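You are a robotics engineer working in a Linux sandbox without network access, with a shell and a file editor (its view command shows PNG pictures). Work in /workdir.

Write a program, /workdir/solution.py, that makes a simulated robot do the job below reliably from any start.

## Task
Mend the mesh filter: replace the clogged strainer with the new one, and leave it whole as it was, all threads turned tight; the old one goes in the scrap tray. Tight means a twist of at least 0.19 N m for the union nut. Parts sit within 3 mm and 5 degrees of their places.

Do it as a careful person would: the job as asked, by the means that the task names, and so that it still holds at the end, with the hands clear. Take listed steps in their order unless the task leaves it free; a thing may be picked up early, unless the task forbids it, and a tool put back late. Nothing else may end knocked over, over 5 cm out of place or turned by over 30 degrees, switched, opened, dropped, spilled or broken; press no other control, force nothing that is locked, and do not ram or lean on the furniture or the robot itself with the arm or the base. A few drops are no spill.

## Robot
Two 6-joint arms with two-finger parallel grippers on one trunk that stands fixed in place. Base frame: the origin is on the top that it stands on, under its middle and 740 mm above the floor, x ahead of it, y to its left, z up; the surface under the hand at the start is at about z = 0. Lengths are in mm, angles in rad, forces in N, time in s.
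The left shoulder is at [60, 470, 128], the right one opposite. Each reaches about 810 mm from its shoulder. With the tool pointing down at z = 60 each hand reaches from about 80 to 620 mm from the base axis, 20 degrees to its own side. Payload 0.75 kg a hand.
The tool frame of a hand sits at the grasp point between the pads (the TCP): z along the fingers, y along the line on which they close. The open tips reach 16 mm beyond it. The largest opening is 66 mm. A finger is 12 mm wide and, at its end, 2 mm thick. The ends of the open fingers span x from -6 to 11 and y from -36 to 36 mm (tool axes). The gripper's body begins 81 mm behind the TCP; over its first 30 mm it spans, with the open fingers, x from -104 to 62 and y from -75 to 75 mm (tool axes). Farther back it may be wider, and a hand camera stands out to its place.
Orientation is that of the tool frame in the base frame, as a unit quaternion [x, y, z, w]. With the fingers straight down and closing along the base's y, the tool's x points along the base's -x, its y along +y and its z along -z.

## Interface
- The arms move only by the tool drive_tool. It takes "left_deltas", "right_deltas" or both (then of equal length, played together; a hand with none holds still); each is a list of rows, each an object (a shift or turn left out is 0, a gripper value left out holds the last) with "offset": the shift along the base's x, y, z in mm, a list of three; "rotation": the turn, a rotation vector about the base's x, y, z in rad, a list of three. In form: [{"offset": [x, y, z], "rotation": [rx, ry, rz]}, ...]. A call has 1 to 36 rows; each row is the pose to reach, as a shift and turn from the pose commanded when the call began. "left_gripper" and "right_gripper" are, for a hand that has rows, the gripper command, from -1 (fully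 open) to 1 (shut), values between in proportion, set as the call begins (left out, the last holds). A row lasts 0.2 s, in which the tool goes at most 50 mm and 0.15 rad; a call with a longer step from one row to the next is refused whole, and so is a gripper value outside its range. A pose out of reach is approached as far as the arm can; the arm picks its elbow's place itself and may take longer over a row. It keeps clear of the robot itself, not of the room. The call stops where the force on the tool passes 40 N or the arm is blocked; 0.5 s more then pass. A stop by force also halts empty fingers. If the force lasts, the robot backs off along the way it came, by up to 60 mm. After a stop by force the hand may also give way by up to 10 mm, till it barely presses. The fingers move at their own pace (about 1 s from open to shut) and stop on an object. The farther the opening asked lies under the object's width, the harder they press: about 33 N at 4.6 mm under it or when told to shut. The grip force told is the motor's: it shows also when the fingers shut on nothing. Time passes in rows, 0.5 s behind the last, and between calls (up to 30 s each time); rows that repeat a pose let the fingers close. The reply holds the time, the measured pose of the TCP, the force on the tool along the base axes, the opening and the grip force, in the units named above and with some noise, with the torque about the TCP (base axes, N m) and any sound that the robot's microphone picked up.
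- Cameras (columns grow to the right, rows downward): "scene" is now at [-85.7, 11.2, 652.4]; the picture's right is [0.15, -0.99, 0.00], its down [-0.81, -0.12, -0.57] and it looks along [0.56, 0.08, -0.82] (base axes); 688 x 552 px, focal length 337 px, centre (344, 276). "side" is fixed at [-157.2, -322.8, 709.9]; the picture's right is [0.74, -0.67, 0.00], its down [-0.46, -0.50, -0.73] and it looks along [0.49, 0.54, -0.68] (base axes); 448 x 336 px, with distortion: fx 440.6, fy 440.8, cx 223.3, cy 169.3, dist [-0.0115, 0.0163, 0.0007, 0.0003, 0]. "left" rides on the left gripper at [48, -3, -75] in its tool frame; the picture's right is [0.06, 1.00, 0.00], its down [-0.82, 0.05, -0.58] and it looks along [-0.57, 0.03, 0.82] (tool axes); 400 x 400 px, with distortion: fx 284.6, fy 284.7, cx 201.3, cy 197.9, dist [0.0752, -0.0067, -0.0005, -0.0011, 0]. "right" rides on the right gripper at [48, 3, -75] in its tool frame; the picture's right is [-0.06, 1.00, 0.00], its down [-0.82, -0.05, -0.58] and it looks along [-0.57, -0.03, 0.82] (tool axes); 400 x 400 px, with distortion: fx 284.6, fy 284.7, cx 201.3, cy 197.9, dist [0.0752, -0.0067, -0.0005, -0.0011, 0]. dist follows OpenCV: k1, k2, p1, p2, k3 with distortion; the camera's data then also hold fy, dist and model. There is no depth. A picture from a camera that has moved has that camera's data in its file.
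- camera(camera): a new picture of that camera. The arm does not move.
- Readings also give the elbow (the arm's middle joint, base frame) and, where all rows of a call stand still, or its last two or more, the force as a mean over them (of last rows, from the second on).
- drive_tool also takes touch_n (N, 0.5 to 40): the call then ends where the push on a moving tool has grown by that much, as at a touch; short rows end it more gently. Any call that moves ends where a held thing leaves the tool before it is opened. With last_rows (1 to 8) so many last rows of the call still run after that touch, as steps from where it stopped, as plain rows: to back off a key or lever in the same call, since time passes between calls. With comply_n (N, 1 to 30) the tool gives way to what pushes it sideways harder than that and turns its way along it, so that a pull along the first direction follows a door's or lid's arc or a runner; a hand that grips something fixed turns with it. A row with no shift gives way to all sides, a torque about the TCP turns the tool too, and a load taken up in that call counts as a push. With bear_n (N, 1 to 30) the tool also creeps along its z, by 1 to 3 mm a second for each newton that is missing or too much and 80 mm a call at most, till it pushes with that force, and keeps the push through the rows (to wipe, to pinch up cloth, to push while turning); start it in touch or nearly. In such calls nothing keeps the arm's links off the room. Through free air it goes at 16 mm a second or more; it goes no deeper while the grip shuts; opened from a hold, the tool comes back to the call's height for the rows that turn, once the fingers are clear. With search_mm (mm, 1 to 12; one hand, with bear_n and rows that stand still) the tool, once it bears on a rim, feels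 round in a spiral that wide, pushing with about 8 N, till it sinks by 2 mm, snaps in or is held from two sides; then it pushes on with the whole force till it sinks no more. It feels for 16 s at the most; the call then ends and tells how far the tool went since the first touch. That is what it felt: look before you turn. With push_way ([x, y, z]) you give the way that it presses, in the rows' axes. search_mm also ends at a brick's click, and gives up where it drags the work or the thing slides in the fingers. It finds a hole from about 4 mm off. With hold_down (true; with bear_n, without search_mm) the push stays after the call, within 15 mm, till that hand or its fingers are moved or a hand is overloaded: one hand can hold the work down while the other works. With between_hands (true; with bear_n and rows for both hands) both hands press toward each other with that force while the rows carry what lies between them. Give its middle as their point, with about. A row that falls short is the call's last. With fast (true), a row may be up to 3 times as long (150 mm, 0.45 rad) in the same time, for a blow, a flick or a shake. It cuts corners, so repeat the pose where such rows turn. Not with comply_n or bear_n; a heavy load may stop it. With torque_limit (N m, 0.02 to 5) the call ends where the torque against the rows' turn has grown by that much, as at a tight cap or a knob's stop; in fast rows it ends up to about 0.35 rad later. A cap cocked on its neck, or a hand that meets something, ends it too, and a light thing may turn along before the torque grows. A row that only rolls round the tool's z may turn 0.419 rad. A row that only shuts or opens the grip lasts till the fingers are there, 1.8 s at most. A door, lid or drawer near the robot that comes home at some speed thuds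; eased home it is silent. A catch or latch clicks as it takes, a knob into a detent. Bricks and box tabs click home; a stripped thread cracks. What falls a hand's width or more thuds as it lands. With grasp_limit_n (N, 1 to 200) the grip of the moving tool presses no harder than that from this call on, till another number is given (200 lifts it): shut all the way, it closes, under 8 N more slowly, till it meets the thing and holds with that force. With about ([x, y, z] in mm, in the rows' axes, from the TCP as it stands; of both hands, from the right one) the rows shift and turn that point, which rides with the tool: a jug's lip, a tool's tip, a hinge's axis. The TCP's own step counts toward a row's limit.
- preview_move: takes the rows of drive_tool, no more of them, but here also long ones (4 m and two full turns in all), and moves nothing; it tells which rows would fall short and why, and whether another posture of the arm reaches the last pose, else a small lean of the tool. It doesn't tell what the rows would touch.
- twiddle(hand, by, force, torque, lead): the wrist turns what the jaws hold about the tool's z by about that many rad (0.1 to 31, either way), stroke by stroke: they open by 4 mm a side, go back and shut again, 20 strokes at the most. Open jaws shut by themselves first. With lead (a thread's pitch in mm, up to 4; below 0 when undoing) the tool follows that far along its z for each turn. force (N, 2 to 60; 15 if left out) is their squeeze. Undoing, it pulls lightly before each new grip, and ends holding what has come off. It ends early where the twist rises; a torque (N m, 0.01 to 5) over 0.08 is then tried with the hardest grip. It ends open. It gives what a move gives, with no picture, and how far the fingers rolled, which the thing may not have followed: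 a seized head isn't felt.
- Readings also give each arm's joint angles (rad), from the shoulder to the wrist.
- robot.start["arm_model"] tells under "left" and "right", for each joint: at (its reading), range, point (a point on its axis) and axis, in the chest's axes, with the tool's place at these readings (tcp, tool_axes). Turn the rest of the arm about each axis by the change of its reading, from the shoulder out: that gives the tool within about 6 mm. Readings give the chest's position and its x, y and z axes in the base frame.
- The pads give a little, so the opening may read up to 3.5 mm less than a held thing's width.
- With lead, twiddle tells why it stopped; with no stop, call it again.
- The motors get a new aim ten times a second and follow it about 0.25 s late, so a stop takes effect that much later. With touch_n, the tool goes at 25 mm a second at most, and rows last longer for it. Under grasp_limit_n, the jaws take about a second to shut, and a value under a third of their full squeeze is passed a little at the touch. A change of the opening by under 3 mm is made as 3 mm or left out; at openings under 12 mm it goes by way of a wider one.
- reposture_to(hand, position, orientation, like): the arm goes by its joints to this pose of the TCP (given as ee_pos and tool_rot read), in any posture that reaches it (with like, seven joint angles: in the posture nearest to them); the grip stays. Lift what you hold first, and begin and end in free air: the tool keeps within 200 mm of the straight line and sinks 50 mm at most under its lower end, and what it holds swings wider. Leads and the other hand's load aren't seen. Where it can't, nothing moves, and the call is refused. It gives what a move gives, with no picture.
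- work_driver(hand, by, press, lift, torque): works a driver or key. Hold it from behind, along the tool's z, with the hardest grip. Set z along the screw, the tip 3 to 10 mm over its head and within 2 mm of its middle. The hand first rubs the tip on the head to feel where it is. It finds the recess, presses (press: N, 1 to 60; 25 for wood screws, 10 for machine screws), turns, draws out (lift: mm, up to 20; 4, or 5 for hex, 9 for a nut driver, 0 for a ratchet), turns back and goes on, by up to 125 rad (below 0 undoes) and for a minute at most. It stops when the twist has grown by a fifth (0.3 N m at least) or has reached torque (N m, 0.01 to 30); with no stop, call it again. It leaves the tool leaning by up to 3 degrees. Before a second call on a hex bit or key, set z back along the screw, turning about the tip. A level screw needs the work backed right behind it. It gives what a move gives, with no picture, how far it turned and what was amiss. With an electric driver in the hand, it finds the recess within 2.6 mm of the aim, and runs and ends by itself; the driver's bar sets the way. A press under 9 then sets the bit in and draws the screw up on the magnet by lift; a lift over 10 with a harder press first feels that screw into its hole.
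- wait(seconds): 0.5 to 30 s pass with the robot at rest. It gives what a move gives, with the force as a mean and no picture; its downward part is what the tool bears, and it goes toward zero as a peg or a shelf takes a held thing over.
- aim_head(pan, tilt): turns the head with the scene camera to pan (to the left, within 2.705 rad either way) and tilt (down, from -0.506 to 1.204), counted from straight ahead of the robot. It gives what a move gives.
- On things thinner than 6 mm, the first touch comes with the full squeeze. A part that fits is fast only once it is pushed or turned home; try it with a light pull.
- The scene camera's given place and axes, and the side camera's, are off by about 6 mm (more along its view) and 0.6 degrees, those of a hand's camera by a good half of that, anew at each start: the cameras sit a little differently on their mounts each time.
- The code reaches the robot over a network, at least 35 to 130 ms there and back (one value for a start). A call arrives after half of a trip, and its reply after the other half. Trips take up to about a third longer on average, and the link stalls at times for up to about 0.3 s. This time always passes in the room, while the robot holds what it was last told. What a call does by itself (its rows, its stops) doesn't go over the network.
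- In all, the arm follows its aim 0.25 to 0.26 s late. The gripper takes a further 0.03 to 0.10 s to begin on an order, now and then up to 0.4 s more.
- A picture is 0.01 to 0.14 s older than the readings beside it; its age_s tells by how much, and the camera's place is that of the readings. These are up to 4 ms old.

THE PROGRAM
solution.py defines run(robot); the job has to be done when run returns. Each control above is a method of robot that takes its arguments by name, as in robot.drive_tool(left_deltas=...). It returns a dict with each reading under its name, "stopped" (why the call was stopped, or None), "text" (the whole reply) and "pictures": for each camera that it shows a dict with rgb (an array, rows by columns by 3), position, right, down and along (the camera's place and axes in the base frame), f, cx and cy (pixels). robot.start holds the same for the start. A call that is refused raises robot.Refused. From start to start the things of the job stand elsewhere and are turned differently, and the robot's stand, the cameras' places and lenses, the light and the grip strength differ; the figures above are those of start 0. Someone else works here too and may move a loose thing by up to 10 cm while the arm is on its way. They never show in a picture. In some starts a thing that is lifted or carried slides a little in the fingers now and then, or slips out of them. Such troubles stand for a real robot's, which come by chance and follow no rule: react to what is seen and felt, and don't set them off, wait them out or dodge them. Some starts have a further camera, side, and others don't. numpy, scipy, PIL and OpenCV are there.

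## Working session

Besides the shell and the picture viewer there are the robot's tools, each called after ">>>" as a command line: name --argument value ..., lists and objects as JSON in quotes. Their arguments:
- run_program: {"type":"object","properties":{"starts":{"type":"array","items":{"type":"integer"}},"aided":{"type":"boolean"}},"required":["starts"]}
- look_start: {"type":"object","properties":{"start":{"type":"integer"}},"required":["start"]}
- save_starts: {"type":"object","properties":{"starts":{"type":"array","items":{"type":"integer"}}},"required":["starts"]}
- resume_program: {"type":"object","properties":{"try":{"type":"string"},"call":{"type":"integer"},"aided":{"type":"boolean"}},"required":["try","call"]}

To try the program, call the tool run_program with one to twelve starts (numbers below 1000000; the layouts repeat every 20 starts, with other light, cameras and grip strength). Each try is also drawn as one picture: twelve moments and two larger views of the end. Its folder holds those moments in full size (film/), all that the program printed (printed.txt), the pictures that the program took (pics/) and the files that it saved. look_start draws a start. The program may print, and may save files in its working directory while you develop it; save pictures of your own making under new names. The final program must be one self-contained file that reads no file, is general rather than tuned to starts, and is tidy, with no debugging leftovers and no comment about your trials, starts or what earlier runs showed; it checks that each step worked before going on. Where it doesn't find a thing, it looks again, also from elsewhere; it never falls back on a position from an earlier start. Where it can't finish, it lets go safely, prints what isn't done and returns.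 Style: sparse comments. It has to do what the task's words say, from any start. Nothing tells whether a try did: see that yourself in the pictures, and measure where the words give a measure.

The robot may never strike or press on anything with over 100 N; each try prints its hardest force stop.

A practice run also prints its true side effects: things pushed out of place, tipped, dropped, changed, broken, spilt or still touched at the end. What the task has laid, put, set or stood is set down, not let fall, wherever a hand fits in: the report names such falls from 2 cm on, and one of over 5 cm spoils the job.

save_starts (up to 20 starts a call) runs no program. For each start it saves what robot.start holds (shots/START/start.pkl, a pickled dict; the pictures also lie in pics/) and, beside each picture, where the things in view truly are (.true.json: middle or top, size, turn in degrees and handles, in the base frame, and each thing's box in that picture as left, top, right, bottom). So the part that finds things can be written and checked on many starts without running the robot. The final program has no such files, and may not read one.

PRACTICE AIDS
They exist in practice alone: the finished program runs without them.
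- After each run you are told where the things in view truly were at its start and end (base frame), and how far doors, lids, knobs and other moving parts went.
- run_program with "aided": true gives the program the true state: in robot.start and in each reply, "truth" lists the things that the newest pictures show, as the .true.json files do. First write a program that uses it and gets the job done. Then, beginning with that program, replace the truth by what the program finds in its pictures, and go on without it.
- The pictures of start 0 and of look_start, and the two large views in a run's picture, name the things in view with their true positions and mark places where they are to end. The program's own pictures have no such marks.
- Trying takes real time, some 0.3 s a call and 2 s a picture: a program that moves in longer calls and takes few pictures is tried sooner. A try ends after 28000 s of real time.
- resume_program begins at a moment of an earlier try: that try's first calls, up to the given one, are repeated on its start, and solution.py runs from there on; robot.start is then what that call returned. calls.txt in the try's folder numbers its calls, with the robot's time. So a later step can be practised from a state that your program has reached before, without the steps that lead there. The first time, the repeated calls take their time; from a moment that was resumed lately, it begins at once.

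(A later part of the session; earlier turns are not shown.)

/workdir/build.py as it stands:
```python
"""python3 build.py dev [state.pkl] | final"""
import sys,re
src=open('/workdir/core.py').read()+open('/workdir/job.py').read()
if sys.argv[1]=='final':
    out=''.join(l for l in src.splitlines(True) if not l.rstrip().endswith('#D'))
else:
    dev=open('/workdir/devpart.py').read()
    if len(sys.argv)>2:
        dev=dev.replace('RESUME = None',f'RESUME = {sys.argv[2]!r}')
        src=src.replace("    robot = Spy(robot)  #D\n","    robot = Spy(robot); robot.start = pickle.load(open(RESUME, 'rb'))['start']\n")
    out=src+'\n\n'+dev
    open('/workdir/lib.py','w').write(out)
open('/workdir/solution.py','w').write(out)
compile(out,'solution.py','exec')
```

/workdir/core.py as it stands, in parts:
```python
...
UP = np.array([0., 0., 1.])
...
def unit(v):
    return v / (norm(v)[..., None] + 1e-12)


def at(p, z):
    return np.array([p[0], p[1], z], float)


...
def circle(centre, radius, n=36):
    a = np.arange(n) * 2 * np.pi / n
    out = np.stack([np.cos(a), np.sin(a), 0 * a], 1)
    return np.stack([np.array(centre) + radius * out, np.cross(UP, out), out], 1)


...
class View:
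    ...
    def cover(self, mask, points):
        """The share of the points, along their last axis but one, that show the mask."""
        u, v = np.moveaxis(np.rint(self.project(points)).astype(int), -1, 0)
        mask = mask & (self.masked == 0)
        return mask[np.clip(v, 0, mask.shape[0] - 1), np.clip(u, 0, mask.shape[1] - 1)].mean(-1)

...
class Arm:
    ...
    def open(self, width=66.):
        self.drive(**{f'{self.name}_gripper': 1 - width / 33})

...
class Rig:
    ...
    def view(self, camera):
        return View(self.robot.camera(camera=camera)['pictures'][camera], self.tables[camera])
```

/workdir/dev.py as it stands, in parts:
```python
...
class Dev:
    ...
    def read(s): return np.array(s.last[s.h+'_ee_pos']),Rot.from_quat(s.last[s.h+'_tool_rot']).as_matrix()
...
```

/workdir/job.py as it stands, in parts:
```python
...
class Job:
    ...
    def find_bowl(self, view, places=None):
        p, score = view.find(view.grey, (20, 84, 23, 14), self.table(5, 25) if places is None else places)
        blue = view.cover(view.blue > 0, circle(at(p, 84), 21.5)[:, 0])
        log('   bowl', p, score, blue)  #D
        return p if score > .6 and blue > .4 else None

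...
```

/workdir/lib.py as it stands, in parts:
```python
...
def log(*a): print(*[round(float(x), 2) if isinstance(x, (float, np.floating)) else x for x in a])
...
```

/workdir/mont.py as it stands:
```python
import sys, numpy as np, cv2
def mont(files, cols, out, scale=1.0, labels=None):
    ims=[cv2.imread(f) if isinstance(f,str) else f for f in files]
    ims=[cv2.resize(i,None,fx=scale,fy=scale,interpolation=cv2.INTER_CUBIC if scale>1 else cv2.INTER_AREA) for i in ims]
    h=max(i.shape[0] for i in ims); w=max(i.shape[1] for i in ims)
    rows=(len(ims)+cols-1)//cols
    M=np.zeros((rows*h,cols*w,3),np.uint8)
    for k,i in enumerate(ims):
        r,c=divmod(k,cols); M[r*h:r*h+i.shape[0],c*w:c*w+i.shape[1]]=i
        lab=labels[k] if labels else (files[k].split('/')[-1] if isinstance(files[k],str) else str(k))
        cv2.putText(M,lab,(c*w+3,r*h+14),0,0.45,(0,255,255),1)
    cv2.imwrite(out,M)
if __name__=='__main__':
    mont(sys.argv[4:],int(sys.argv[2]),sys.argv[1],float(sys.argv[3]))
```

```bash
cd /workdir && for d in runs/023_*; do echo "--- $d"; grep -A2 -E " held " $d/printed.txt | grep -E "held|true" | sed -E 's/ F \[.*Tz [-0-9.]+//; s/^ +true//' | cut -c1-110 | paste -sd' ' | sed -E 's/ ([0-9]+ held)/\n\1/g' | cut -c1-260; done
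```

```text
--- runs/023_start100
81 held r [335.2   -3.34 145.22] tilt [-0.01  0.  ] w 12.7  filter bowl [330.0, 0.0, 198.0] yaw -105.0 tilt 2 [144.0, 252.0]
87 held r [ 234.74 -100.6     0.47] tilt [0. 0.] w 12.7  filter bowl [231.0, -99.0, 54.0] yaw -100.0 tilt 2 [0.0, 107.0]
108 held r [184.75 -39.43 173.64] tilt [0.01 0.  ] w 12.7  swirl plug [179.0, -40.0, 240.0] yaw -76.0 tilt 1 [227.0, 253.0]  clogged strainer [179.0, -39.0, 204.0] yaw -76.0 tilt 1 [173.0, 235.0]
121 held r [184.07 -42.24 264.34] tilt [-0.  0.] w 12.7  swirl plug [178.0, -42.0, 277.0] yaw -76.0 tilt 0 [264.0, 289.0]  clogged strainer [180.0, -39.0, 198.0] yaw -76.0 tilt 3 [167.0, 230.0]
142 held r [ 321.62 -151.5    86.35] tilt [-0. -0.] w 12.7  new strainer [319.0, -149.0, 31.0] yaw -41.0 tilt 0 [0.0, 62.0]  swirl plug [318.0, -150.0, 99.0] yaw -99.0 tilt 0 [87.0, 112.0]
160 held r [335.26  -0.32  83.97] tilt [0. 0.] w 12.7  new strainer [331.0, 4.0, 115.0] yaw -32.0 tilt 0 [84.0, 146.0]  swirl plug [331.0, 3.0, 151.0] yaw -89.0 tilt 2 [137.0, 164.0]
193 held r [333.59  -1.41 141.67] tilt [-0.  0.] w 12.7  filter bowl [328.0, 1.0, 195.0] yaw -105.0 tilt 0 [142.0, 248.0]
--- runs/023_start101
84 held r [275.84 -98.85 143.66] tilt [-0.01 -0.  ] w 12.8  filter bowl [280.0, -100.0, 197.0] yaw -83.0 tilt 1 [143.0, 250.0]
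90 held r [ 237.86 -266.82    0.53] tilt [0.01 0.  ] w 12.8  filter bowl [240.0, -269.0, 53.0] yaw -94.0 tilt 1 [0.0, 106.0]
111 held r [187.24 -48.8  170.49] tilt [0. 0.] w 12.8  swirl plug [191.0, -50.0, 238.0] yaw -77.0 tilt 2 [225.0, 251.0]  clogged strainer [191.0, -49.0, 202.0] yaw -77.0 tilt 2 [171.0, 234.0]
127 held r [186.94 -46.93 261.22] tilt [0. 0.] w 12.8  swirl plug [191.0, -48.0, 274.0] yaw -76.0 tilt 2 [261.0, 288.0]  clogged strainer [188.0, -45.0, 185.0] yaw -77.0 tilt 6 [153.0, 217.0]
148 held r [ 188.14 -179.41   87.18] tilt [ 0. -0.] w 12.8  new strainer [191.0, -180.0, 31.0] yaw 148.0 tilt 0 [0.0, 62.0]  swirl plug [191.0, -180.0, 100.0] yaw -83.0 tilt 2 [87.0, 113.0]
169 held r [276.01 -98.53  84.11] tilt [-0. -0.] w 12.8  new strainer [280.0, -100.0, 115.0] yaw 143.0 tilt 0 [84.0, 146.0]  swirl plug [279.0, -100.0, 151.0] yaw -89.0 tilt 0 [138.0, 163.0]
198 held r [277.28 -99.87 140.58] tilt [-0.01  0.  ] w 12.8  filter bowl [281.0, -101.0, 194.0] yaw -83.0 tilt 0 [141.0, 247.0]
--- runs/023_start102
81 held r [327.38   2.   145.73] tilt [-0. -0.] w 12.7  filter bowl [330.0, -1.0, 199.0] yaw -88.0 tilt 1 [145.0, 253.0]
87 held r [217.77 -56.9    0.52] tilt [ 0. -0.] w 12.7  filter bowl [221.0, -62.0, 53.0] yaw -80.0 tilt 1 [0.0, 107.0]
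107 held r [147.95 -26.55 174.06] tilt [ 0.01 -0.  ] w 12.7  swirl plug [150.0, -33.0, 240.0] yaw -72.0 tilt 2 [227.0, 253.0]  clogged strainer [150.0, -32.0, 205.0] yaw -72.0 tilt 2 [173.0, 236.0]
123 held r [148.93 -29.53 264.96] tilt [-0. -0.] w 12.7  swirl plug [151.0, -36.0, 277.0] yaw -72.0 tilt 1 [264.0, 290.0]  clogged strainer [150.0, -31.0, 187.0] yaw -72.0 tilt 6 [155.0, 220.0]
146 held r [ 253.39 -155.59   87.52] tilt [0.   0.01] w 12.7  new strainer [261.0, -160.0, 31.0] yaw 100.0 tilt 0 [0.0, 62.0]  swirl plug [259.0, -160.0, 100.0] yaw -93.0 tilt 1 [87.0, 113.0]
162 held r [326.33   3.56  81.82] tilt [-0.  0.] w 12.7  new strainer [330.0, 2.0, 113.0] yaw 104.0 tilt 0 [82.0, 144.0]  swirl plug [329.0, 2.0, 148.0] yaw -89.0 tilt 0 [136.0, 161.0]
189 held r [329.49   2.13 143.61] tilt [-0.01  0.  ] w 12.7  filter bowl [332.0, -1.0, 197.0] yaw -89.0 tilt 0 [144.0, 250.0]
--- runs/023_start104
89 held r [327.83   5.04 144.33] tilt [-0. -0.] w 12.8  filter bowl [330.0, 1.0, 198.0] yaw -67.0 tilt 3 [143.0, 252.0]
95 held r [ 248.34 -123.22    0.83] tilt [0. 0.] w 12.8  filter bowl [251.0, -129.0, 54.0] yaw -66.0 tilt 2 [0.0, 108.0]
118 held r [199.21 -54.34 175.16] tilt [ 0.01 -0.  ] w 12.6  swirl plug [199.0, -60.0, 241.0] yaw -79.0 tilt 0 [228.0, 253.0]  clogged strainer [200.0, -60.0, 205.0] yaw -79.0 tilt 1 [174.0, 236.0]
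128 held r [197.73 -57.15 264.11] tilt [-0. -0.] w 12.6  swirl plug [198.0, -63.0, 276.0] yaw -79.0 tilt 0 [263.0, 288.0]  clogged strainer [198.0, -63.0, 209.0] yaw -79.0 tilt 1 [178.0, 240.0]
151 held r [ 407.46 -196.97   86.66] tilt [-0.  0.] w 12.6  new strainer [411.0, -202.0, 31.0] yaw 175.0 tilt 0 [0.0, 62.0]  swirl plug [409.0, -203.0, 99.0] yaw -113.0 tilt 0 [87.0, 112.0]
172 held r [329.69   5.67  82.96] tilt [ 0. -0.] w 12.6  new strainer [332.0, 3.0, 114.0] yaw -161.0 tilt 2 [82.0, 146.0]  swirl plug [331.0, 1.0, 150.0] yaw -89.0 tilt 3 [136.0, 163.0]
--- runs/023_start105
80 held r [ 234.14 -107.69  142.3 ] tilt [-0.  0.] w 12.8  filter bowl [230.0, -101.0, 196.0] yaw -84.0 tilt 1 [142.0, 249.0]
86 held r [ 175.51 -245.21    0.04] tilt [ 0. -0.] w 12.8  filter bowl [170.0, -239.0, 53.0] yaw -84.0 tilt 0 [0.0, 106.0]
107 held r [143.58 -45.64 170.1 ] tilt [ 0.01 -0.  ] w 12.5  swirl plug [140.0, -39.0, 237.0] yaw -76.0 tilt 1 [224.0, 250.0]  clogged strainer [140.0, -39.0, 201.0] yaw -76.0 tilt 1 [170.0, 233.0]
123 held r [142.17 -45.44 260.12] tilt [-0.  0.] w 12.5  swirl plug [139.0, -39.0, 273.0] yaw -76.0 tilt 1 [260.0, 286.0]  clogged strainer [137.0, -35.0, 186.0] yaw -77.0 tilt 5 [154.0, 218.0]
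146 held r [  66.94 -132.38   87.94] tilt [ 0. -0.] w 12.5  new strainer [62.0, -125.0, 31.0] yaw -17.0 tilt 0 [0.0, 62.0]  swirl plug [62.0, -125.0, 101.0] yaw -54.0 tilt 1 [88.0, 114.0]
164 held r [ 233.89 -108.02   82.12] tilt [-0.   -0.01] w 12.5  new strainer [229.0, -102.0, 112.0] yaw -42.0 tilt 0 [81.0, 143.0]  swirl plug [229.0, -102.0, 148.0] yaw -80.0 tilt 0 [135.0, 161.0]
197 held r [ 233.83 -107.02  141.67] tilt [-0.01  0.  ] w 12.8  filter bowl [231.0, -100.0, 195.0] yaw -84.0 tilt 1 [142.0, 248.0]
--- runs/023_start106
100 held r [343.66 -58.5  143.87] tilt [-0.01  0.  ] w 12.2  filter bowl [328.0, -50.0, 197.0] yaw -16.0 tilt 1 [143.0, 250.0]
106 held r [ 285.75 -198.31    0.9 ] tilt [-0.  0.] w 12.6  filter bowl [269.0, -188.0, 53.0] yaw -21.0 tilt 1 [0.0, 107.0]
125 held r [199.21 -47.95 171.13] tilt [ 0.01 -0.01] w 12.6  swirl plug [182.0, -41.0, 238.0] yaw -73.0 tilt 0 [225.0, 251.0]  clogged strainer [183.0, -40.0, 202.0] yaw -73.0 tilt 1 [171.0, 234.0]
139 held r [197.86 -50.54 261.56] tilt [0. 0.] w 12.6  swirl plug [182.0, -43.0, 275.0] yaw -74.0 tilt 0 [262.0, 287.0]  clogged strainer [182.0, -42.0, 202.0] yaw -73.0 tilt 2 [170.0, 233.0]
160 held r [ 192.68 -146.34   86.97] tilt [-0. -0.] w 12.6  new strainer [177.0, -134.0, 31.0] yaw -177.0 tilt 0 [0.0, 62.0]  swirl plug [176.0, -136.0, 100.0] yaw -77.0 tilt 0 [87.0, 112.0]
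181 held r [346.22 -58.02  81.6 ] tilt [-0.  0.] w 12.6  new strainer [330.0, -50.0, 113.0] yaw 170.0 tilt 0 [82.0, 144.0]  swirl plug [330.0, -50.0, 148.0] yaw -90.0 tilt 0 [136.0, 161.0]
210 held r [345.56 -59.52 141.69] tilt [-0.01  0.01] w 13.0  filter bowl [330.0, -52.0, 195.0] yaw -17.0 tilt 1 [142.0, 248.0]
--- runs/023_start107
84 held r [232.35  -1.79 145.65] tilt [ 0. -0.] w 12.6  filter bowl [229.0, 1.0, 199.0] yaw -103.0 tilt 2 [145.0, 253.0]
90 held r [ 182.83 -139.18    0.91] tilt [ 0.01 -0.  ] w 12.6  filter bowl [179.0, -139.0, 53.0] yaw -103.0 tilt 1 [0.0, 107.0]
108 held r [152.19 -50.16 172.8 ] tilt [ 0.01 -0.  ] w 12.5  swirl plug [148.0, -49.0, 238.0] yaw -83.0 tilt 1 [225.0, 251.0]  clogged strainer [149.0, -48.0, 203.0] yaw -83.0 tilt 1 [171.0, 234.0]
123 held r [152.25 -53.83 261.8 ] tilt [-0. -0.] w 12.5  swirl plug [148.0, -51.0, 274.0] yaw -83.0 tilt 1 [261.0, 286.0]  clogged strainer [148.0, -49.0, 185.0] yaw -83.0 tilt 5 [153.0, 217.0]
145 held r [ 247.82 -252.14   86.35] tilt [-0. -0.] w 12.5  new strainer [245.0, -249.0, 31.0] yaw -36.0 tilt 0 [0.0, 62.0]  swirl plug [244.0, -251.0, 98.0] yaw -111.0 tilt 1 [85.0, 111.0]
164 held r [231.79  -0.86  84.1 ] tilt [ 0. -0.] w 12.5  new strainer [229.0, 1.0, 116.0] yaw -16.0 tilt 0 [85.0, 147.0]  swirl plug [228.0, 0.0, 152.0] yaw -91.0 tilt 0 [139.0, 164.0]
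200 held r [230.47  -1.45 141.11] tilt [-0.01 -0.  ] w 12.6  filter bowl [228.0, 2.0, 195.0] yaw -103.0 tilt 1 [142.0, 248.0]
--- runs/023_start109
79 held r [ 279.88 -153.42  144.18] tilt [-0. -0.] w 12.5  filter bowl [280.0, -150.0, 197.0] yaw -164.0 tilt 2 [143.0, 251.0]
84 held r [ 191.85 -271.26    0.39] tilt [ 0.01 -0.  ] w 12.5  filter bowl [192.0, -269.0, 53.0] yaw -162.0 tilt 1 [0.0, 107.0]
105 held r [200.62 -52.75 168.55] tilt [-0.  0.] w 12.7  swirl plug [199.0, -50.0, 235.0] yaw -74.0 tilt 0 [222.0, 247.0]  clogged strainer [199.0, -50.0, 199.0] yaw -74.0 tilt 0 [168.0, 230.0]
121 held r [201.15 -50.35 256.77] tilt [-0.  0.] w 12.7  swirl plug [199.0, -48.0, 269.0] yaw -74.0 tilt 0 [256.0, 282.0]  clogged strainer [197.0, -45.0, 181.0] yaw -74.0 tilt 4 [149.0, 213.0]
144 held r [ 387.59 -139.85   86.97] tilt [-0. -0.] w 12.7  new strainer [388.0, -136.0, 31.0] yaw -50.0 tilt 0 [0.0, 62.0]  swirl plug [388.0, -136.0, 100.0] yaw -100.0 tilt 1 [87.0, 112.0]
160 held r [ 280.08 -152.24   83.63] tilt [0. 0.] w 12.7  new strainer [281.0, -148.0, 115.0] yaw -40.0 tilt 3 [84.0, 147.0]  swirl plug [279.0, -150.0, 151.0] yaw -90.0 tilt 3 [137.0, 164.0]
193 held r [ 278.35 -152.2   141.8 ] tilt [-0.01 -0.  ] w 12.5  filter bowl [279.0, -148.0, 195.0] yaw -163.0 tilt 0 [142.0, 248.0]
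--- runs/023_start111
85 held l [340.43  58.38 146.39] tilt [0. 0.] w 12.4  filter bowl [330.0, 48.0, 200.0] yaw 33.0 tilt 1 [146.0, 253.0]
91 held l [250.87 177.24  -0.29] tilt [0. 0.] w 12.4  filter bowl [241.0, 169.0, 53.0] yaw 31.0 tilt 1 [0.0, 106.0]
116 held r [197.81 -51.29 174.33] tilt [0.01 0.01] w 12.4  swirl plug [186.0, -62.0, 240.0] yaw -81.0 tilt 2 [227.0, 253.0]  clogged strainer [186.0, -60.0, 205.0] yaw -81.0 tilt 2 [173.0, 236.0]
132 held r [198.77 -53.64 263.68] tilt [0. 0.] w 12.4  swirl plug [187.0, -63.0, 276.0] yaw -81.0 tilt 1 [263.0, 289.0]  clogged strainer [188.0, -60.0, 188.0] yaw -81.0 tilt 7 [155.0, 220.0]
155 held r [ 426.41 -195.32   87.07] tilt [0. 0.] w 12.4  new strainer [418.0, -204.0, 31.0] yaw -58.0 tilt 0 [0.0, 62.0]  swirl plug [417.0, -203.0, 99.0] yaw -117.0 tilt 1 [87.0, 112.0]
180 held r [339.04  58.94  82.27] tilt [-0.  0.] w 12.4  new strainer [330.0, 54.0, 114.0] yaw -31.0 tilt 3 [82.0, 146.0]  swirl plug [329.0, 52.0, 150.0] yaw -89.0 tilt 5 [136.0, 164.0]
226 held l [337.44  59.52 140.3 ] tilt [-0.01  0.  ] w 12.4  filter bowl [328.0, 49.0, 193.0] yaw 33.0 tilt 1 [140.0, 247.0]
--- runs/023_start112
87 held r [178.57  10.47 145.67] tilt [-0.  0.] w 12.4  filter bowl [179.0, 0.0, 199.0] yaw -149.0 tilt 1 [145.0, 252.0]
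93 held r [ 148.69 -127.65    0.58] tilt [0.   0.01] w 12.4  filter bowl [149.0, -140.0, 53.0] yaw -150.0 tilt 0 [0.0, 106.0]
114 held r [ 120.13 -198.73  175.89] tilt [0.02 0.  ] w 12.7  swirl plug [119.0, -212.0, 241.0] yaw -89.0 tilt 2 [228.0, 254.0]  clogged strainer [120.0, -210.0, 206.0] yaw -89.0 tilt 3 [174.0, 237.0]
128 held r [ 119.01 -203.03  261.  ] tilt [-0. -0.] w 12.7  swirl plug [118.0, -214.0, 273.0] yaw -89.0 tilt 0 [260.0, 285.0]  clogged strainer [126.0, -211.0, 197.0] yaw -88.0 tilt 4 [165.0, 229.0]
151 held r [309.97  25.47  85.  ] tilt [-0.01  0.01] w 12.7  new strainer [312.0, 17.0, 31.0] yaw 171.0 tilt 0 [0.0, 62.0]  swirl plug [311.0, 15.0, 98.0] yaw -104.0 tilt 0 [86.0, 111.0]
171 held r [178.62  10.52  82.25] tilt [-0.  0.] w 12.7  new strainer [179.0, 0.0, 113.0] yaw -177.0 tilt 1 [82.0, 145.0]  swirl plug [178.0, -1.0, 149.0] yaw -91.0 tilt 3 [136.0, 162.0]
205 held r [181.32  10.68 139.96] tilt [-0.01 -0.  ] w 12.4  filter bowl [181.0, 1.0, 194.0] yaw -150.0 tilt 0 [141.0, 247.0]
--- runs/023_start117
82 held r [178.81 -96.45 142.79] tilt [-0.  0.] w 12.3  filter bowl [181.0, -100.0, 196.0] yaw -104.0 tilt 1 [142.0, 249.0]
88 held r [ 138.88 -233.73    0.13] tilt [0. 0.] w 12.5  filter bowl [142.0, -238.0, 53.0] yaw -105.0 tilt 0 [0.0, 106.0]
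107 held r [189.78  33.46 166.28] tilt [-0.01 -0.  ] w 12.5  swirl plug [191.0, 30.0, 233.0] yaw -88.0 tilt 1 [221.0, 246.0]  clogged strainer [192.0, 30.0, 198.0] yaw -88.0 tilt 1 [167.0, 229.0]
123 held r [190.46  37.51 254.97] tilt [0. 0.] w 12.5  swirl plug [192.0, 32.0, 268.0] yaw -88.0 tilt 1 [255.0, 281.0]  clogged strainer [192.0, 36.0, 183.0] yaw -88.0 tilt 4 [151.0, 215.0]
144 held r [243.14 -25.81  85.28] tilt [-0.    0.01] w 12.5  new strainer [246.0, -28.0, 31.0] yaw 64.0 tilt 0 [0.0, 62.0]  swirl plug [245.0, -30.0, 98.0] yaw -97.0 tilt 1 [85.0, 111.0]
166 held r [177.43 -97.1   83.34] tilt [-0.  0.] w 12.5  new strainer [180.0, -101.0, 115.0] yaw 67.0 tilt 2 [84.0, 146.0]  swirl plug [179.0, -102.0, 151.0] yaw -94.0 tilt 3 [137.0, 164.0]
195 held r [178.91 -96.43 142.76] tilt [-0.01 -0.  ] w 12.5  filter bowl [181.0, -100.0, 196.0] yaw -104.0 tilt 0 [143.0, 249.0]
--- runs/023_start118
84 held l [336.52  50.1  143.53] tilt [-0. -0.] w 12.6  filter bowl [330.0, 50.0, 197.0] yaw -86.0 tilt 2 [143.0, 251.0]
90 held l [246.94 168.7    0.7 ] tilt [ 0. -0.] w 12.6  filter bowl [241.0, 169.0, 53.0] yaw -88.0 tilt 1 [0.0, 107.0]
112 held r [198.66 -49.73 175.19] tilt [ 0.01 -0.  ] w 12.6  swirl plug [190.0, -50.0, 241.0] yaw -79.0 tilt 3 [228.0, 255.0]  clogged strainer [191.0, -48.0, 206.0] yaw -79.0 tilt 3 [174.0, 237.0]
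128 held r [196.26 -54.09 262.97] tilt [0. 0.] w 12.6  swirl plug [188.0, -53.0, 275.0] yaw -79.0 tilt 2 [262.0, 288.0]  clogged strainer [190.0, -48.0, 189.0] yaw -80.0 tilt 8 [157.0, 222.0]
151 held r [323.04 -84.88  88.81] tilt [ 0.01 -0.  ] w 12.6  new strainer [314.0, -85.0, 31.0] yaw -152.0 tilt 0 [0.0, 62.0]  swirl plug [315.0, -84.0, 101.0] yaw -94.0 tilt 2 [88.0, 114.0]
165 held r [337.22  48.52  81.55] tilt [-0. -0.] w 12.6  new strainer [331.0, 51.0, 114.0] yaw -145.0 tilt 2 [82.0, 145.0]  swirl plug [329.0, 50.0, 149.0] yaw -87.0 tilt 3 [136.0, 163.0]
199 held l [334.62  50.42 140.95] tilt [-0.01  0.  ] w 12.6  filter bowl [328.0, 49.0, 194.0] yaw -86.0 tilt 0 [141.0, 247.0]
```

```bash
cd /workdir && python3 mont.py v/m104.png 3 1 runs/023_start104/pics/223_right.png runs/023_start104/pics/227_right.png $(ls runs/023_start100/pics/*_right.png | tail -4 | head -1); for d in runs/023_*; do echo "$d $(grep -c ' feel ' $d/printed.txt) $(grep -E '^   (bowl|strainer|outline)' $d/printed.txt | sed -E 's/\[.*\]//' | tr -s ' ' | paste -sd'|')"; done
```

```text
runs/023_start100 3  strainer 0.96| strainer 0.96| strainer 0.96| strainer 0.92| outline 78 0.91| bowl 0.96 0.83| bowl 1.0 0.47| outline 60 0.78| outline 44 0.61
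runs/023_start101 3  strainer 1.0| strainer 1.0| strainer 1.0| strainer 0.88| outline 75 0.88| bowl 0.96 0.72| bowl 1.0 1.0| outline 58 0.69| outline 36 0.64
runs/023_start102 3  strainer 1.0| strainer 1.0| strainer 1.0| strainer 0.96| outline 78 0.9| bowl 1.0 0.92| bowl 1.0 0.53| outline 64 0.83| outline 44 0.62
runs/023_start104 2  strainer 0.96| strainer 0.88| strainer 0.96| strainer 0.83| outline 80 0.98| bowl 1.0 0.81| bowl 1.0 0.33| bowl 1.0 0.78| bowl 1.0 0.33| bowl 1.0 0.78| bowl 0.96 0.36| bowl 1.0 0.75| bowl 1.0 0.31| bowl 1.0 0.78| bowl 0.96 0.33
runs/023_start105 3  strainer 1.0| strainer 1.0| strainer 1.0| strainer 0.96| outline 62 0.72| bowl 0.96 0.61| bowl 1.0 1.0| outline 58 0.7| outline 38 0.63
runs/023_start106 3  strainer 1.0| strainer 1.0| strainer 1.0| strainer 0.83| outline 52 0.61| bowl 0.96 0.64| bowl 1.0 0.72| outline 52 0.62| outline 35 0.58
runs/023_start107 3  strainer 0.96| strainer 0.83| strainer 1.0| strainer 0.88| outline 75 0.85| bowl 1.0 0.78| bowl 1.0 0.94| outline 45 0.54| outline 42 0.69
runs/023_start109 3  strainer 1.0| strainer 0.92| strainer 1.0| strainer 0.83| outline 62 0.78| bowl 0.96 0.72| bowl 1.0 1.0| outline 56 0.67| outline 38 0.7
runs/023_start111 6  strainer 1.0| strainer 1.0| strainer 1.0| strainer 1.0| outline 88 0.98| bowl 1.0 0.72| bowl 1.0 1.0| outline 65 0.79| outline 35 0.62
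runs/023_start112 3  strainer 1.0| strainer 0.21| strainer 1.0| strainer 1.0| strainer 0.92| outline 78 0.91| bowl 1.0 0.86| bowl 1.0 1.0| outline 60 0.71| outline 40 0.69
runs/023_start117 3  strainer 0.96| strainer 0.96| strainer 0.92| strainer 0.79| outline 71 0.8| bowl 0.96 0.81| bowl 1.0 1.0| outline 57 0.68| outline 43 0.61
runs/023_start118 3  strainer 1.0| strainer 1.0| strainer 1.0| strainer 0.96| outline 83 0.97| bowl 1.0 0.86| bowl 1.0 1.0| outline 49 0.61| outline 37 0.71
```

View /workdir/v/m104.png

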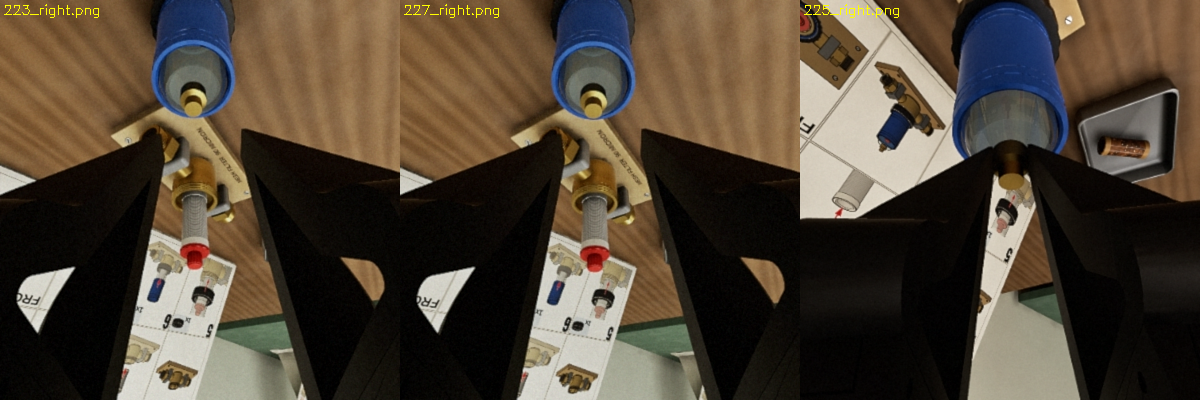

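```bash
cd /workdir && python3 - <<'EOF'
j=open('job.py').read()
j=j.replace("""        blue = view.cover(view.blue > 0, circle(at(p, 84), 21.5)[:, 0])
        log('   bowl', p, score, blue)  #D
        return p if score > .6 and blue > .4 else None""","""        side = p + 23 * unit(at(view.t - p, 0)) + np.arange(30, 80, 5)[:, None] * UP
        log('   bowl', p, score, view.cover(view.blue > 0, side))  #D
        return p if score > .6 and view.cover(view.blue > 0, side) > .4 else None""")
open('job.py','w').write(j)
EOF
python3 build.py dev
```

```text
(no output)
```

>>> run_program --starts '[48213,730414,9915,261836,55019,604124,318703,877728,142930,993451,470562,26587]'

```text
start 48213: the program ran to its end; ended at 455 s after 271 calls; force stops 0; side effects: none; picture: runs/024_start48213/film.png
truly, at the start (base frame, mm): new strainer middle [267.0, -240.0, 31.0], turned -95.0 degrees; swirl plug middle [230.0, -100.0, 117.0], turned -90.0 degrees; filter bowl middle [230.0, -100.0, 103.0], turned -90.0 degrees; light guard sleeve middle [230.0, -100.0, 99.0], turned -90.0 degrees; union nut middle [230.0, -100.0, 57.0], turned -90.0 degrees; sieve scrap top [270.0, 171.0, 4.0], turned -94.0 degrees; filter leaflet middle [484.0, -211.0, 133.0], turned -75.0 degrees; scrap tray middle [270.0, 171.0, 15.0], turned -94.0 degrees
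truly, at the end (base frame, mm): new strainer middle [230.0, -100.0, 81.0], turned -78.0 degrees; swirl plug middle [229.0, -100.0, 117.0], turned -90.0 degrees; filter bowl middle [229.0, -100.0, 103.0], turned -93.0 degrees; light guard sleeve middle [230.0, -100.0, 99.0], turned 179.0 degrees; union nut middle [230.0, -100.0, 57.0], turned -177.0 degrees; clogged strainer middle [277.0, 171.0, 17.0], turned 37.0 degrees; sieve scrap top [271.0, 172.0, 4.0], turned -94.0 degrees; filter leaflet middle [484.0, -211.0, 133.0], turned -75.0 degrees; scrap tray middle [271.0, 172.0, 15.0], turned -94.0 degrees
 ] 49 0.59
      rehearse [-1.14  0.1   2.03]
      rehearse [ 1.91  0.72 -1.4 ]
      rehearse [-0.27  0.28  0.59]
201 pinch r [ 163.4  -235.29   93.6 ] tilt [-0.   -0.01] F [-0.6 -0.6  5.8] Tz 0.02 w 12.8
205 held r [232.42 -95.71 140.9 ] tilt [-0.01 -0.  ] F [-3.7 -6.9 -6. ] Tz -0.01 w 12.8
      rehearse [-0.27 -1.36  3.16]
      rehearse [1.09 0.08 0.12]
      rehearse [-0.37 -0.25 -0.72]
      rehearse [ 0.39 -0.56  0.22]
      rehearse [ 0.34 -0.2   0.41]
217 feel [0. 0. 0.] r [232.65 -96.18  51.73] tilt [-0. -0.] F [0.2 1.  3.5] Tz 0.0 w 12.8
218 press 6 r [233.31 -95.97  49.22] tilt [ 0. -0.] F [ 0.7  1.3 11.8] Tz 0.03 w 12.8
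219 press 8 r [233.27 -95.81  49.12] tilt [ 0. -0.] F [ 1.   2.6 18.2] Tz -0.02 w 12.8
220 press 0 r [233.39 -95.78  49.22] tilt [ 0. -0.] F [-1.4 -2.2  7.8] Tz 0.02 w 12.8
===== tighten the union nut call 223 time 364.6 real 477
   plate 72 0.94 [-0.96 -0.09 -0.22]
234 press 6 r [232.09 -97.91  77.9 ] tilt [-0.01 -2.2 ] F [0.7 1.4 4.1] Tz -0.04 w 65.8
   twist 0.01 -2.16 65.8
   twist -0.04 -2.11 65.8
   twist 0.11 -2.06 65.8
   twist 0.03 -2.01 65.8
239 nut r [231.72 -95.37  77.77] tilt [-0. -2.] F [0.1 1.3 2.5] Tz 0.04 w 57.4
240 turned r [232.11 -95.15  76.78] tilt [-0.    1.97] F [-1.7 -0.6 -0.2] Tz 0.1 w 57.4
243 nut r [232.28 -95.09  77.06] tilt [-0.   -2.01] F [0.2 3.8 0.5] Tz -0.01 w 57.0
244 turned r [231.71 -94.95  76.96] tilt [-0.    1.98] F [ 4.2 10.8  5.8] Tz 0.12 w 56.9
247 nut r [232.53 -95.2   77.02] tilt [-0. -2.] F [2.4 6.1 1.5] Tz 0.04 w 56.5
248 turned r [231.69 -94.98  76.84] tilt [-0.    1.98] F [-0.9 -2.3 -0.4] Tz 0.15 w 56.5
251 nut r [232.56 -94.99  77.04] tilt [-0. -2.] F [2.  3.5 2. ] Tz 0.0 w 56.5
252 turned r [231.69 -94.65  77.14] tilt [-0.    1.98] F [2.8 8.5 2.3] Tz 0.13 w 56.5
255 nut r [231.97 -95.1   77.23] tilt [-0. -2.] F [0.1 1.  0.1] Tz 0.01 w 56.5
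   # 256 drive_tool stopped in row 29 (right hand): the torque grew by the amount asked; the commanded pose is now the measured one
256 turned r [231.13 -95.15  76.98] tilt [-0.    1.24] F [-0.4 -0.2 -0.2] Tz -0.22 w 56.2
259 press 6 r [232.66 -96.19  78.49] tilt [-0.01 -0.04] F [-2.6 -4.7  1.7] Tz -0.01 w 66.0
260 press 8 r [233.03 -95.88  77.76] tilt [-0.01 -0.04] F [0.4 1.2 3.3] Tz 0.07 w 66.0
261 nut r [232.09 -95.31  77.81] tilt [-0.01 -0.04] F [0.7 3.8 6.9] Tz 0.07 w 56.1
   twist 0.4 -0.03 56.2
   twist 0.37 0.02 56.2
turned 19.16
   plate 43 1.0 [-0.    0.09  0.16]
   outline [232.74 -95.9   47.88] 43 0.59
===== end call 271 real 666

start 730414: the program ran to its end; ended at 474 s after 275 calls; force stops 0; side effects: none; picture: runs/024_start730414/film.png
truly, at the start (base frame, mm): new strainer middle [243.0, -260.0, 31.0], turned -42.0 degrees; swirl plug middle [230.0, -50.0, 117.0], turned -90.0 degrees; filter bowl middle [230.0, -50.0, 103.0], turned -90.0 degrees; light guard sleeve middle [230.0, -50.0, 99.0], turned -90.0 degrees; union nut middle [230.0, -50.0, 57.0], turned -90.0 degrees; sieve scrap top [100.0, 184.0, 4.0], turned -57.0 degrees; filter leaflet middle [486.0, -47.0, 133.0], turned -107.0 degrees; scrap tray middle [100.0, 184.0, 15.0], turned -57.0 degrees
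truly, at the end (base frame, mm): new strainer middle [230.0, -50.0, 81.0], turned -23.0 degrees; swirl plug middle [230.0, -50.0, 117.0], turned -90.0 degrees; filter bowl middle [230.0, -51.0, 103.0], turned -140.0 degrees; light guard sleeve middle [230.0, -50.0, 99.0], turned -153.0 degrees; union nut middle [230.0, -50.0, 57.0], turned -158.0 degrees; clogged strainer middle [110.0, 178.0, 17.0], turned -171.0 degrees; sieve scrap top [100.0, 184.0, 4.0], turned -57.0 degrees; scrap tray middle [100.0, 184.0, 15.0], turned -57.0 degrees; filter leaflet middle [486.0, -47.0, 133.0], turned -107.0 degrees
  ] F [ -3.9 -11.6  -7.7] Tz -0.04 w 12.2
      rehearse [ 0.04 -3.03 -0.07]
      rehearse [ 0.46 -0.1   0.51]
      rehearse [-1.6  -1.53 -0.07]
      rehearse [ 0.15 -1.14  0.54]
      rehearse [-0.51 -0.64  0.03]
      rehearse [ 1.04  0.49 -0.19]
220 feel [0. 0. 0.] r [228.73 -50.86  52.4 ] tilt [-0.  0.] F [-0.2  0.3  2.3] Tz -0.02 w 12.6
221 press 6 r [228.24 -51.6   49.64] tilt [-0.01  0.  ] F [ 1.5  0.5 11.9] Tz 0.0 w 12.6
222 press 8 r [228.32 -51.33  49.52] tilt [-0.  0.] F [ 0.1 -1.4 15.7] Tz -0.01 w 12.6
223 press 0 r [228.74 -50.67  49.51] tilt [0. 0.] F [-0.6 -1.6  7. ] Tz -0.01 w 12.6
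===== tighten the union nut call 226 time 375.5 real 514
   plate 62 0.91 [-0.41 -0.03 -0.36]
237 press 6 r [228.54 -52.04  79.68] tilt [-0.01 -2.2 ] F [0.  0.6 1.6] Tz 0.09 w 65.9
   twist 0.09 -2.15 65.9
   twist 0.06 -2.11 65.9
   twist -0.02 -2.05 65.9
   twist 0.03 -2.01 65.9
242 press 6 r [229.58 -50.97  77.19] tilt [-0.   -2.01] F [1.1 2.1 9.8] Tz 0.05 w 65.9
243 nut r [229.39 -50.07  77.09] tilt [ 0. -2.] F [ 1.1  2.  10.5] Tz 0.03 w 57.6
244 turned r [229.41 -50.17  76.88] tilt [0.   1.98] F [ 0.6 -2.3  7.6] Tz 0.12 w 57.6
247 nut r [230.12 -49.97  77.08] tilt [ 0.01 -2.  ] F [ 0.3 -1.9  6.7] Tz -0.03 w 57.2
248 turned r [228.72 -49.65  77.08] tilt [0.   1.98] F [0.7 3.2 7.2] Tz 0.09 w 57.2
251 nut r [229.71 -49.77  76.99] tilt [ 0. -2.] F [-0.5 -2.7  6.3] Tz -0.01 w 56.9
252 turned r [229.01 -49.97  76.98] tilt [0.   1.98] F [ 3.8  5.6 10.9] Tz 0.16 w 56.5
255 nut r [229.5  -50.06  77.19] tilt [ 0. -2.] F [-1.5 -3.7  6.7] Tz -0.05 w 56.5
256 turned r [229.5  -50.16  76.97] tilt [0.   1.97] F [ 3.7  7.  11.9] Tz 0.18 w 56.5
259 nut r [230.11 -50.16  77.16] tilt [ 0.   -1.99] F [-0.6 -2.4  6.6] Tz -0.03 w 56.5
   # 260 drive_tool stopped in row 26 (right hand): the torque grew by the amount asked; the commanded pose is now the measured one
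260 turned r [228.8  -49.97  77.09] tilt [0.   0.89] F [-2.8 -3.7  0.1] Tz -0.41 w 56.2
263 press 6 r [227.6  -50.29  77.02] tilt [-0.   -0.04] F [0.7 1.8 3. ] Tz -0.02 w 65.9
264 nut r [229.31 -51.09  77.17] tilt [-0.   -0.05] F [-0.3  0.7  4.2] Tz 0.02 w 56.9
   twist 0.36 -0.04 56.9
   twist 0.36 0.01 56.9
   twist 0.4 0.06 56.9
turned 18.79
   # 268 drive_tool right hand out of reach, approached as far as the arm can: row 1 (row 1: the arm can't take that pose from this posture; short by 0.0 mm and 0.052 rad)
   plate 30 1.0 [-0.14  0.16  0.24]
   outline [229.93 -51.74  47.86] 40 0.7
===== end call 275 real 761

start 9915: the program ran to its end; ended at 443 s after 262 calls; force stops 0; side effects: none; picture: runs/024_start9915/film.png
truly, at the start (base frame, mm): new strainer middle [268.0, -228.0, 31.0], turned 137.0 degrees; swirl plug middle [230.0, -100.0, 117.0], turned -90.0 degrees; filter bowl middle [230.0, -100.0, 103.0], turned -90.0 degrees; light guard sleeve middle [230.0, -100.0, 99.0], turned -90.0 degrees; union nut middle [230.0, -100.0, 57.0], turned -90.0 degrees; sieve scrap top [181.0, 114.0, 4.0], turned -123.0 degrees; filter leaflet middle [483.0, -40.0, 133.0], turned -97.0 degrees
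truly, at the end (base frame, mm): new strainer middle [230.0, -100.0, 81.0], turned 154.0 degrees; swirl plug middle [230.0, -100.0, 117.0], turned -89.0 degrees; filter bowl middle [230.0, -99.0, 103.0], turned -160.0 degrees; light guard sleeve middle [230.0, -100.0, 99.0], turned -157.0 degrees; union nut middle [230.0, -100.0, 57.0], turned -160.0 degrees; clogged strainer middle [188.0, 116.0, 17.0], turned 20.0 degrees; sieve scrap top [181.0, 114.0, 4.0], turned -123.0 degrees; scrap tray middle [181.0, 114.0, 15.0], turned -123.0 degrees; filter leaflet middle [483.0, -40.0, 133.0], turned -97.0 degrees
-0.79  0.8 ]
195 pinch r [ 148.45 -233.48   93.21] tilt [-0. -0.] F [0.  1.1 7.3] Tz 0.02 w 12.6
199 held r [215.47 -95.82 140.85] tilt [-0.01  0.  ] F [-4.8 -8.9 -6.3] Tz 0.05 w 12.6
      rehearse [-0.45 -1.    1.18]
      rehearse [-0.55 -1.33 -0.41]
      rehearse [ 0.65 -0.14  0.48]
      rehearse [-0.43 -1.58 -0.03]
      rehearse [-0.54  0.21  0.16]
211 feel [0. 0. 0.] r [217.95 -95.77  52.44] tilt [-0.  0.] F [0.3 1.2 3.6] Tz 0.01 w 12.6
212 press 6 r [217.52 -96.    50.04] tilt [-0.01  0.  ] F [ 0.8  1.  11.2] Tz -0.01 w 12.6
213 press 8 r [217.51 -96.12  49.94] tilt [-0.01  0.  ] F [ 1.7  2.3 15.6] Tz 0.01 w 12.6
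214 press 0 r [218.32 -94.51  50.12] tilt [0. 0.] F [ 1.8  3.7 11.3] Tz -0.04 w 12.6
===== tighten the union nut call 217 time 352.9 real 459
   plate 70 0.92 [-0.71  0.01  0.07]
227 press 6 r [218.09 -94.98  77.66] tilt [-0.01 -2.2 ] F [-0.4 -1.6  6.6] Tz -0.02 w 65.8
   twist 0.03 -2.16 65.8
   twist 0.03 -2.11 65.8
   twist 0.04 -2.06 65.8
   twist 0.0 -2.01 65.8
232 nut r [218.09 -95.17  77.56] tilt [-0.01 -2.01] F [ 2.1 -0.1  7.7] Tz 0.01 w 57.4
233 turned r [217.29 -94.87  77.56] tilt [-0.    1.97] F [2.  3.4 8.5] Tz 0.16 w 57.4
236 nut r [218.19 -95.15  77.67] tilt [-0. -2.] F [1.2 1.5 7.9] Tz -0.08 w 57.4
237 turned r [217.29 -95.15  77.66] tilt [-0.    1.97] F [ 0.1 -0.8  4. ] Tz 0.15 w 57.0
240 nut r [218.59 -95.16  77.57] tilt [-0. -2.] F [3.5 5.6 9.5] Tz -0.1 w 56.7
241 turned r [217.21 -94.94  77.37] tilt [-0.    1.97] F [ 0.  -0.9  6.9] Tz 0.17 w 56.7
244 nut r [218.48 -95.19  77.67] tilt [ 0.   -1.99] F [ 2.8  5.5 10.4] Tz -0.07 w 56.7
245 turned r [217.2  -95.15  77.57] tilt [-0.    1.98] F [0.4 0.5 5.4] Tz 0.13 w 56.7
248 nut r [218.08 -95.47  77.77] tilt [-0. -2.] F [1.8 3.5 8.1] Tz -0.07 w 56.7
   # 249 drive_tool stopped in row 26 (right hand): the torque grew by the amount asked; the commanded pose is now the measured one
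249 turned r [216.99 -95.25  77.64] tilt [-0.    0.96] F [-0.2  0.3  1.3] Tz -0.23 w 56.3
252 press 6 r [216.   -94.69  77.91] tilt [-0.   -0.03] F [-1.2 -0.9  6.4] Tz 0.02 w 66.1
253 nut r [217.7  -95.41  78.01] tilt [-0.   -0.03] F [-2.8 -5.2  5. ] Tz 0.02 w 57.0
   twist 0.38 -0.03 57.0
   twist 0.39 0.02 57.0
turned 18.84
   # 256 drive_tool right hand out of reach, approached as far as the arm can: row 1 (row 1: the arm can't take that pose from this posture; short by 0.0 mm and 0.052 rad)
   plate 35 0.92 [-0.02 -0.    0.05]
   outline [217.06 -95.83  47.79] 40 0.6
===== end call 262 real 691

start 261836: the program ran to its end; ended at 427 s after 259 calls; force stops 0; side effects: none; picture: runs/024_start261836/film.png
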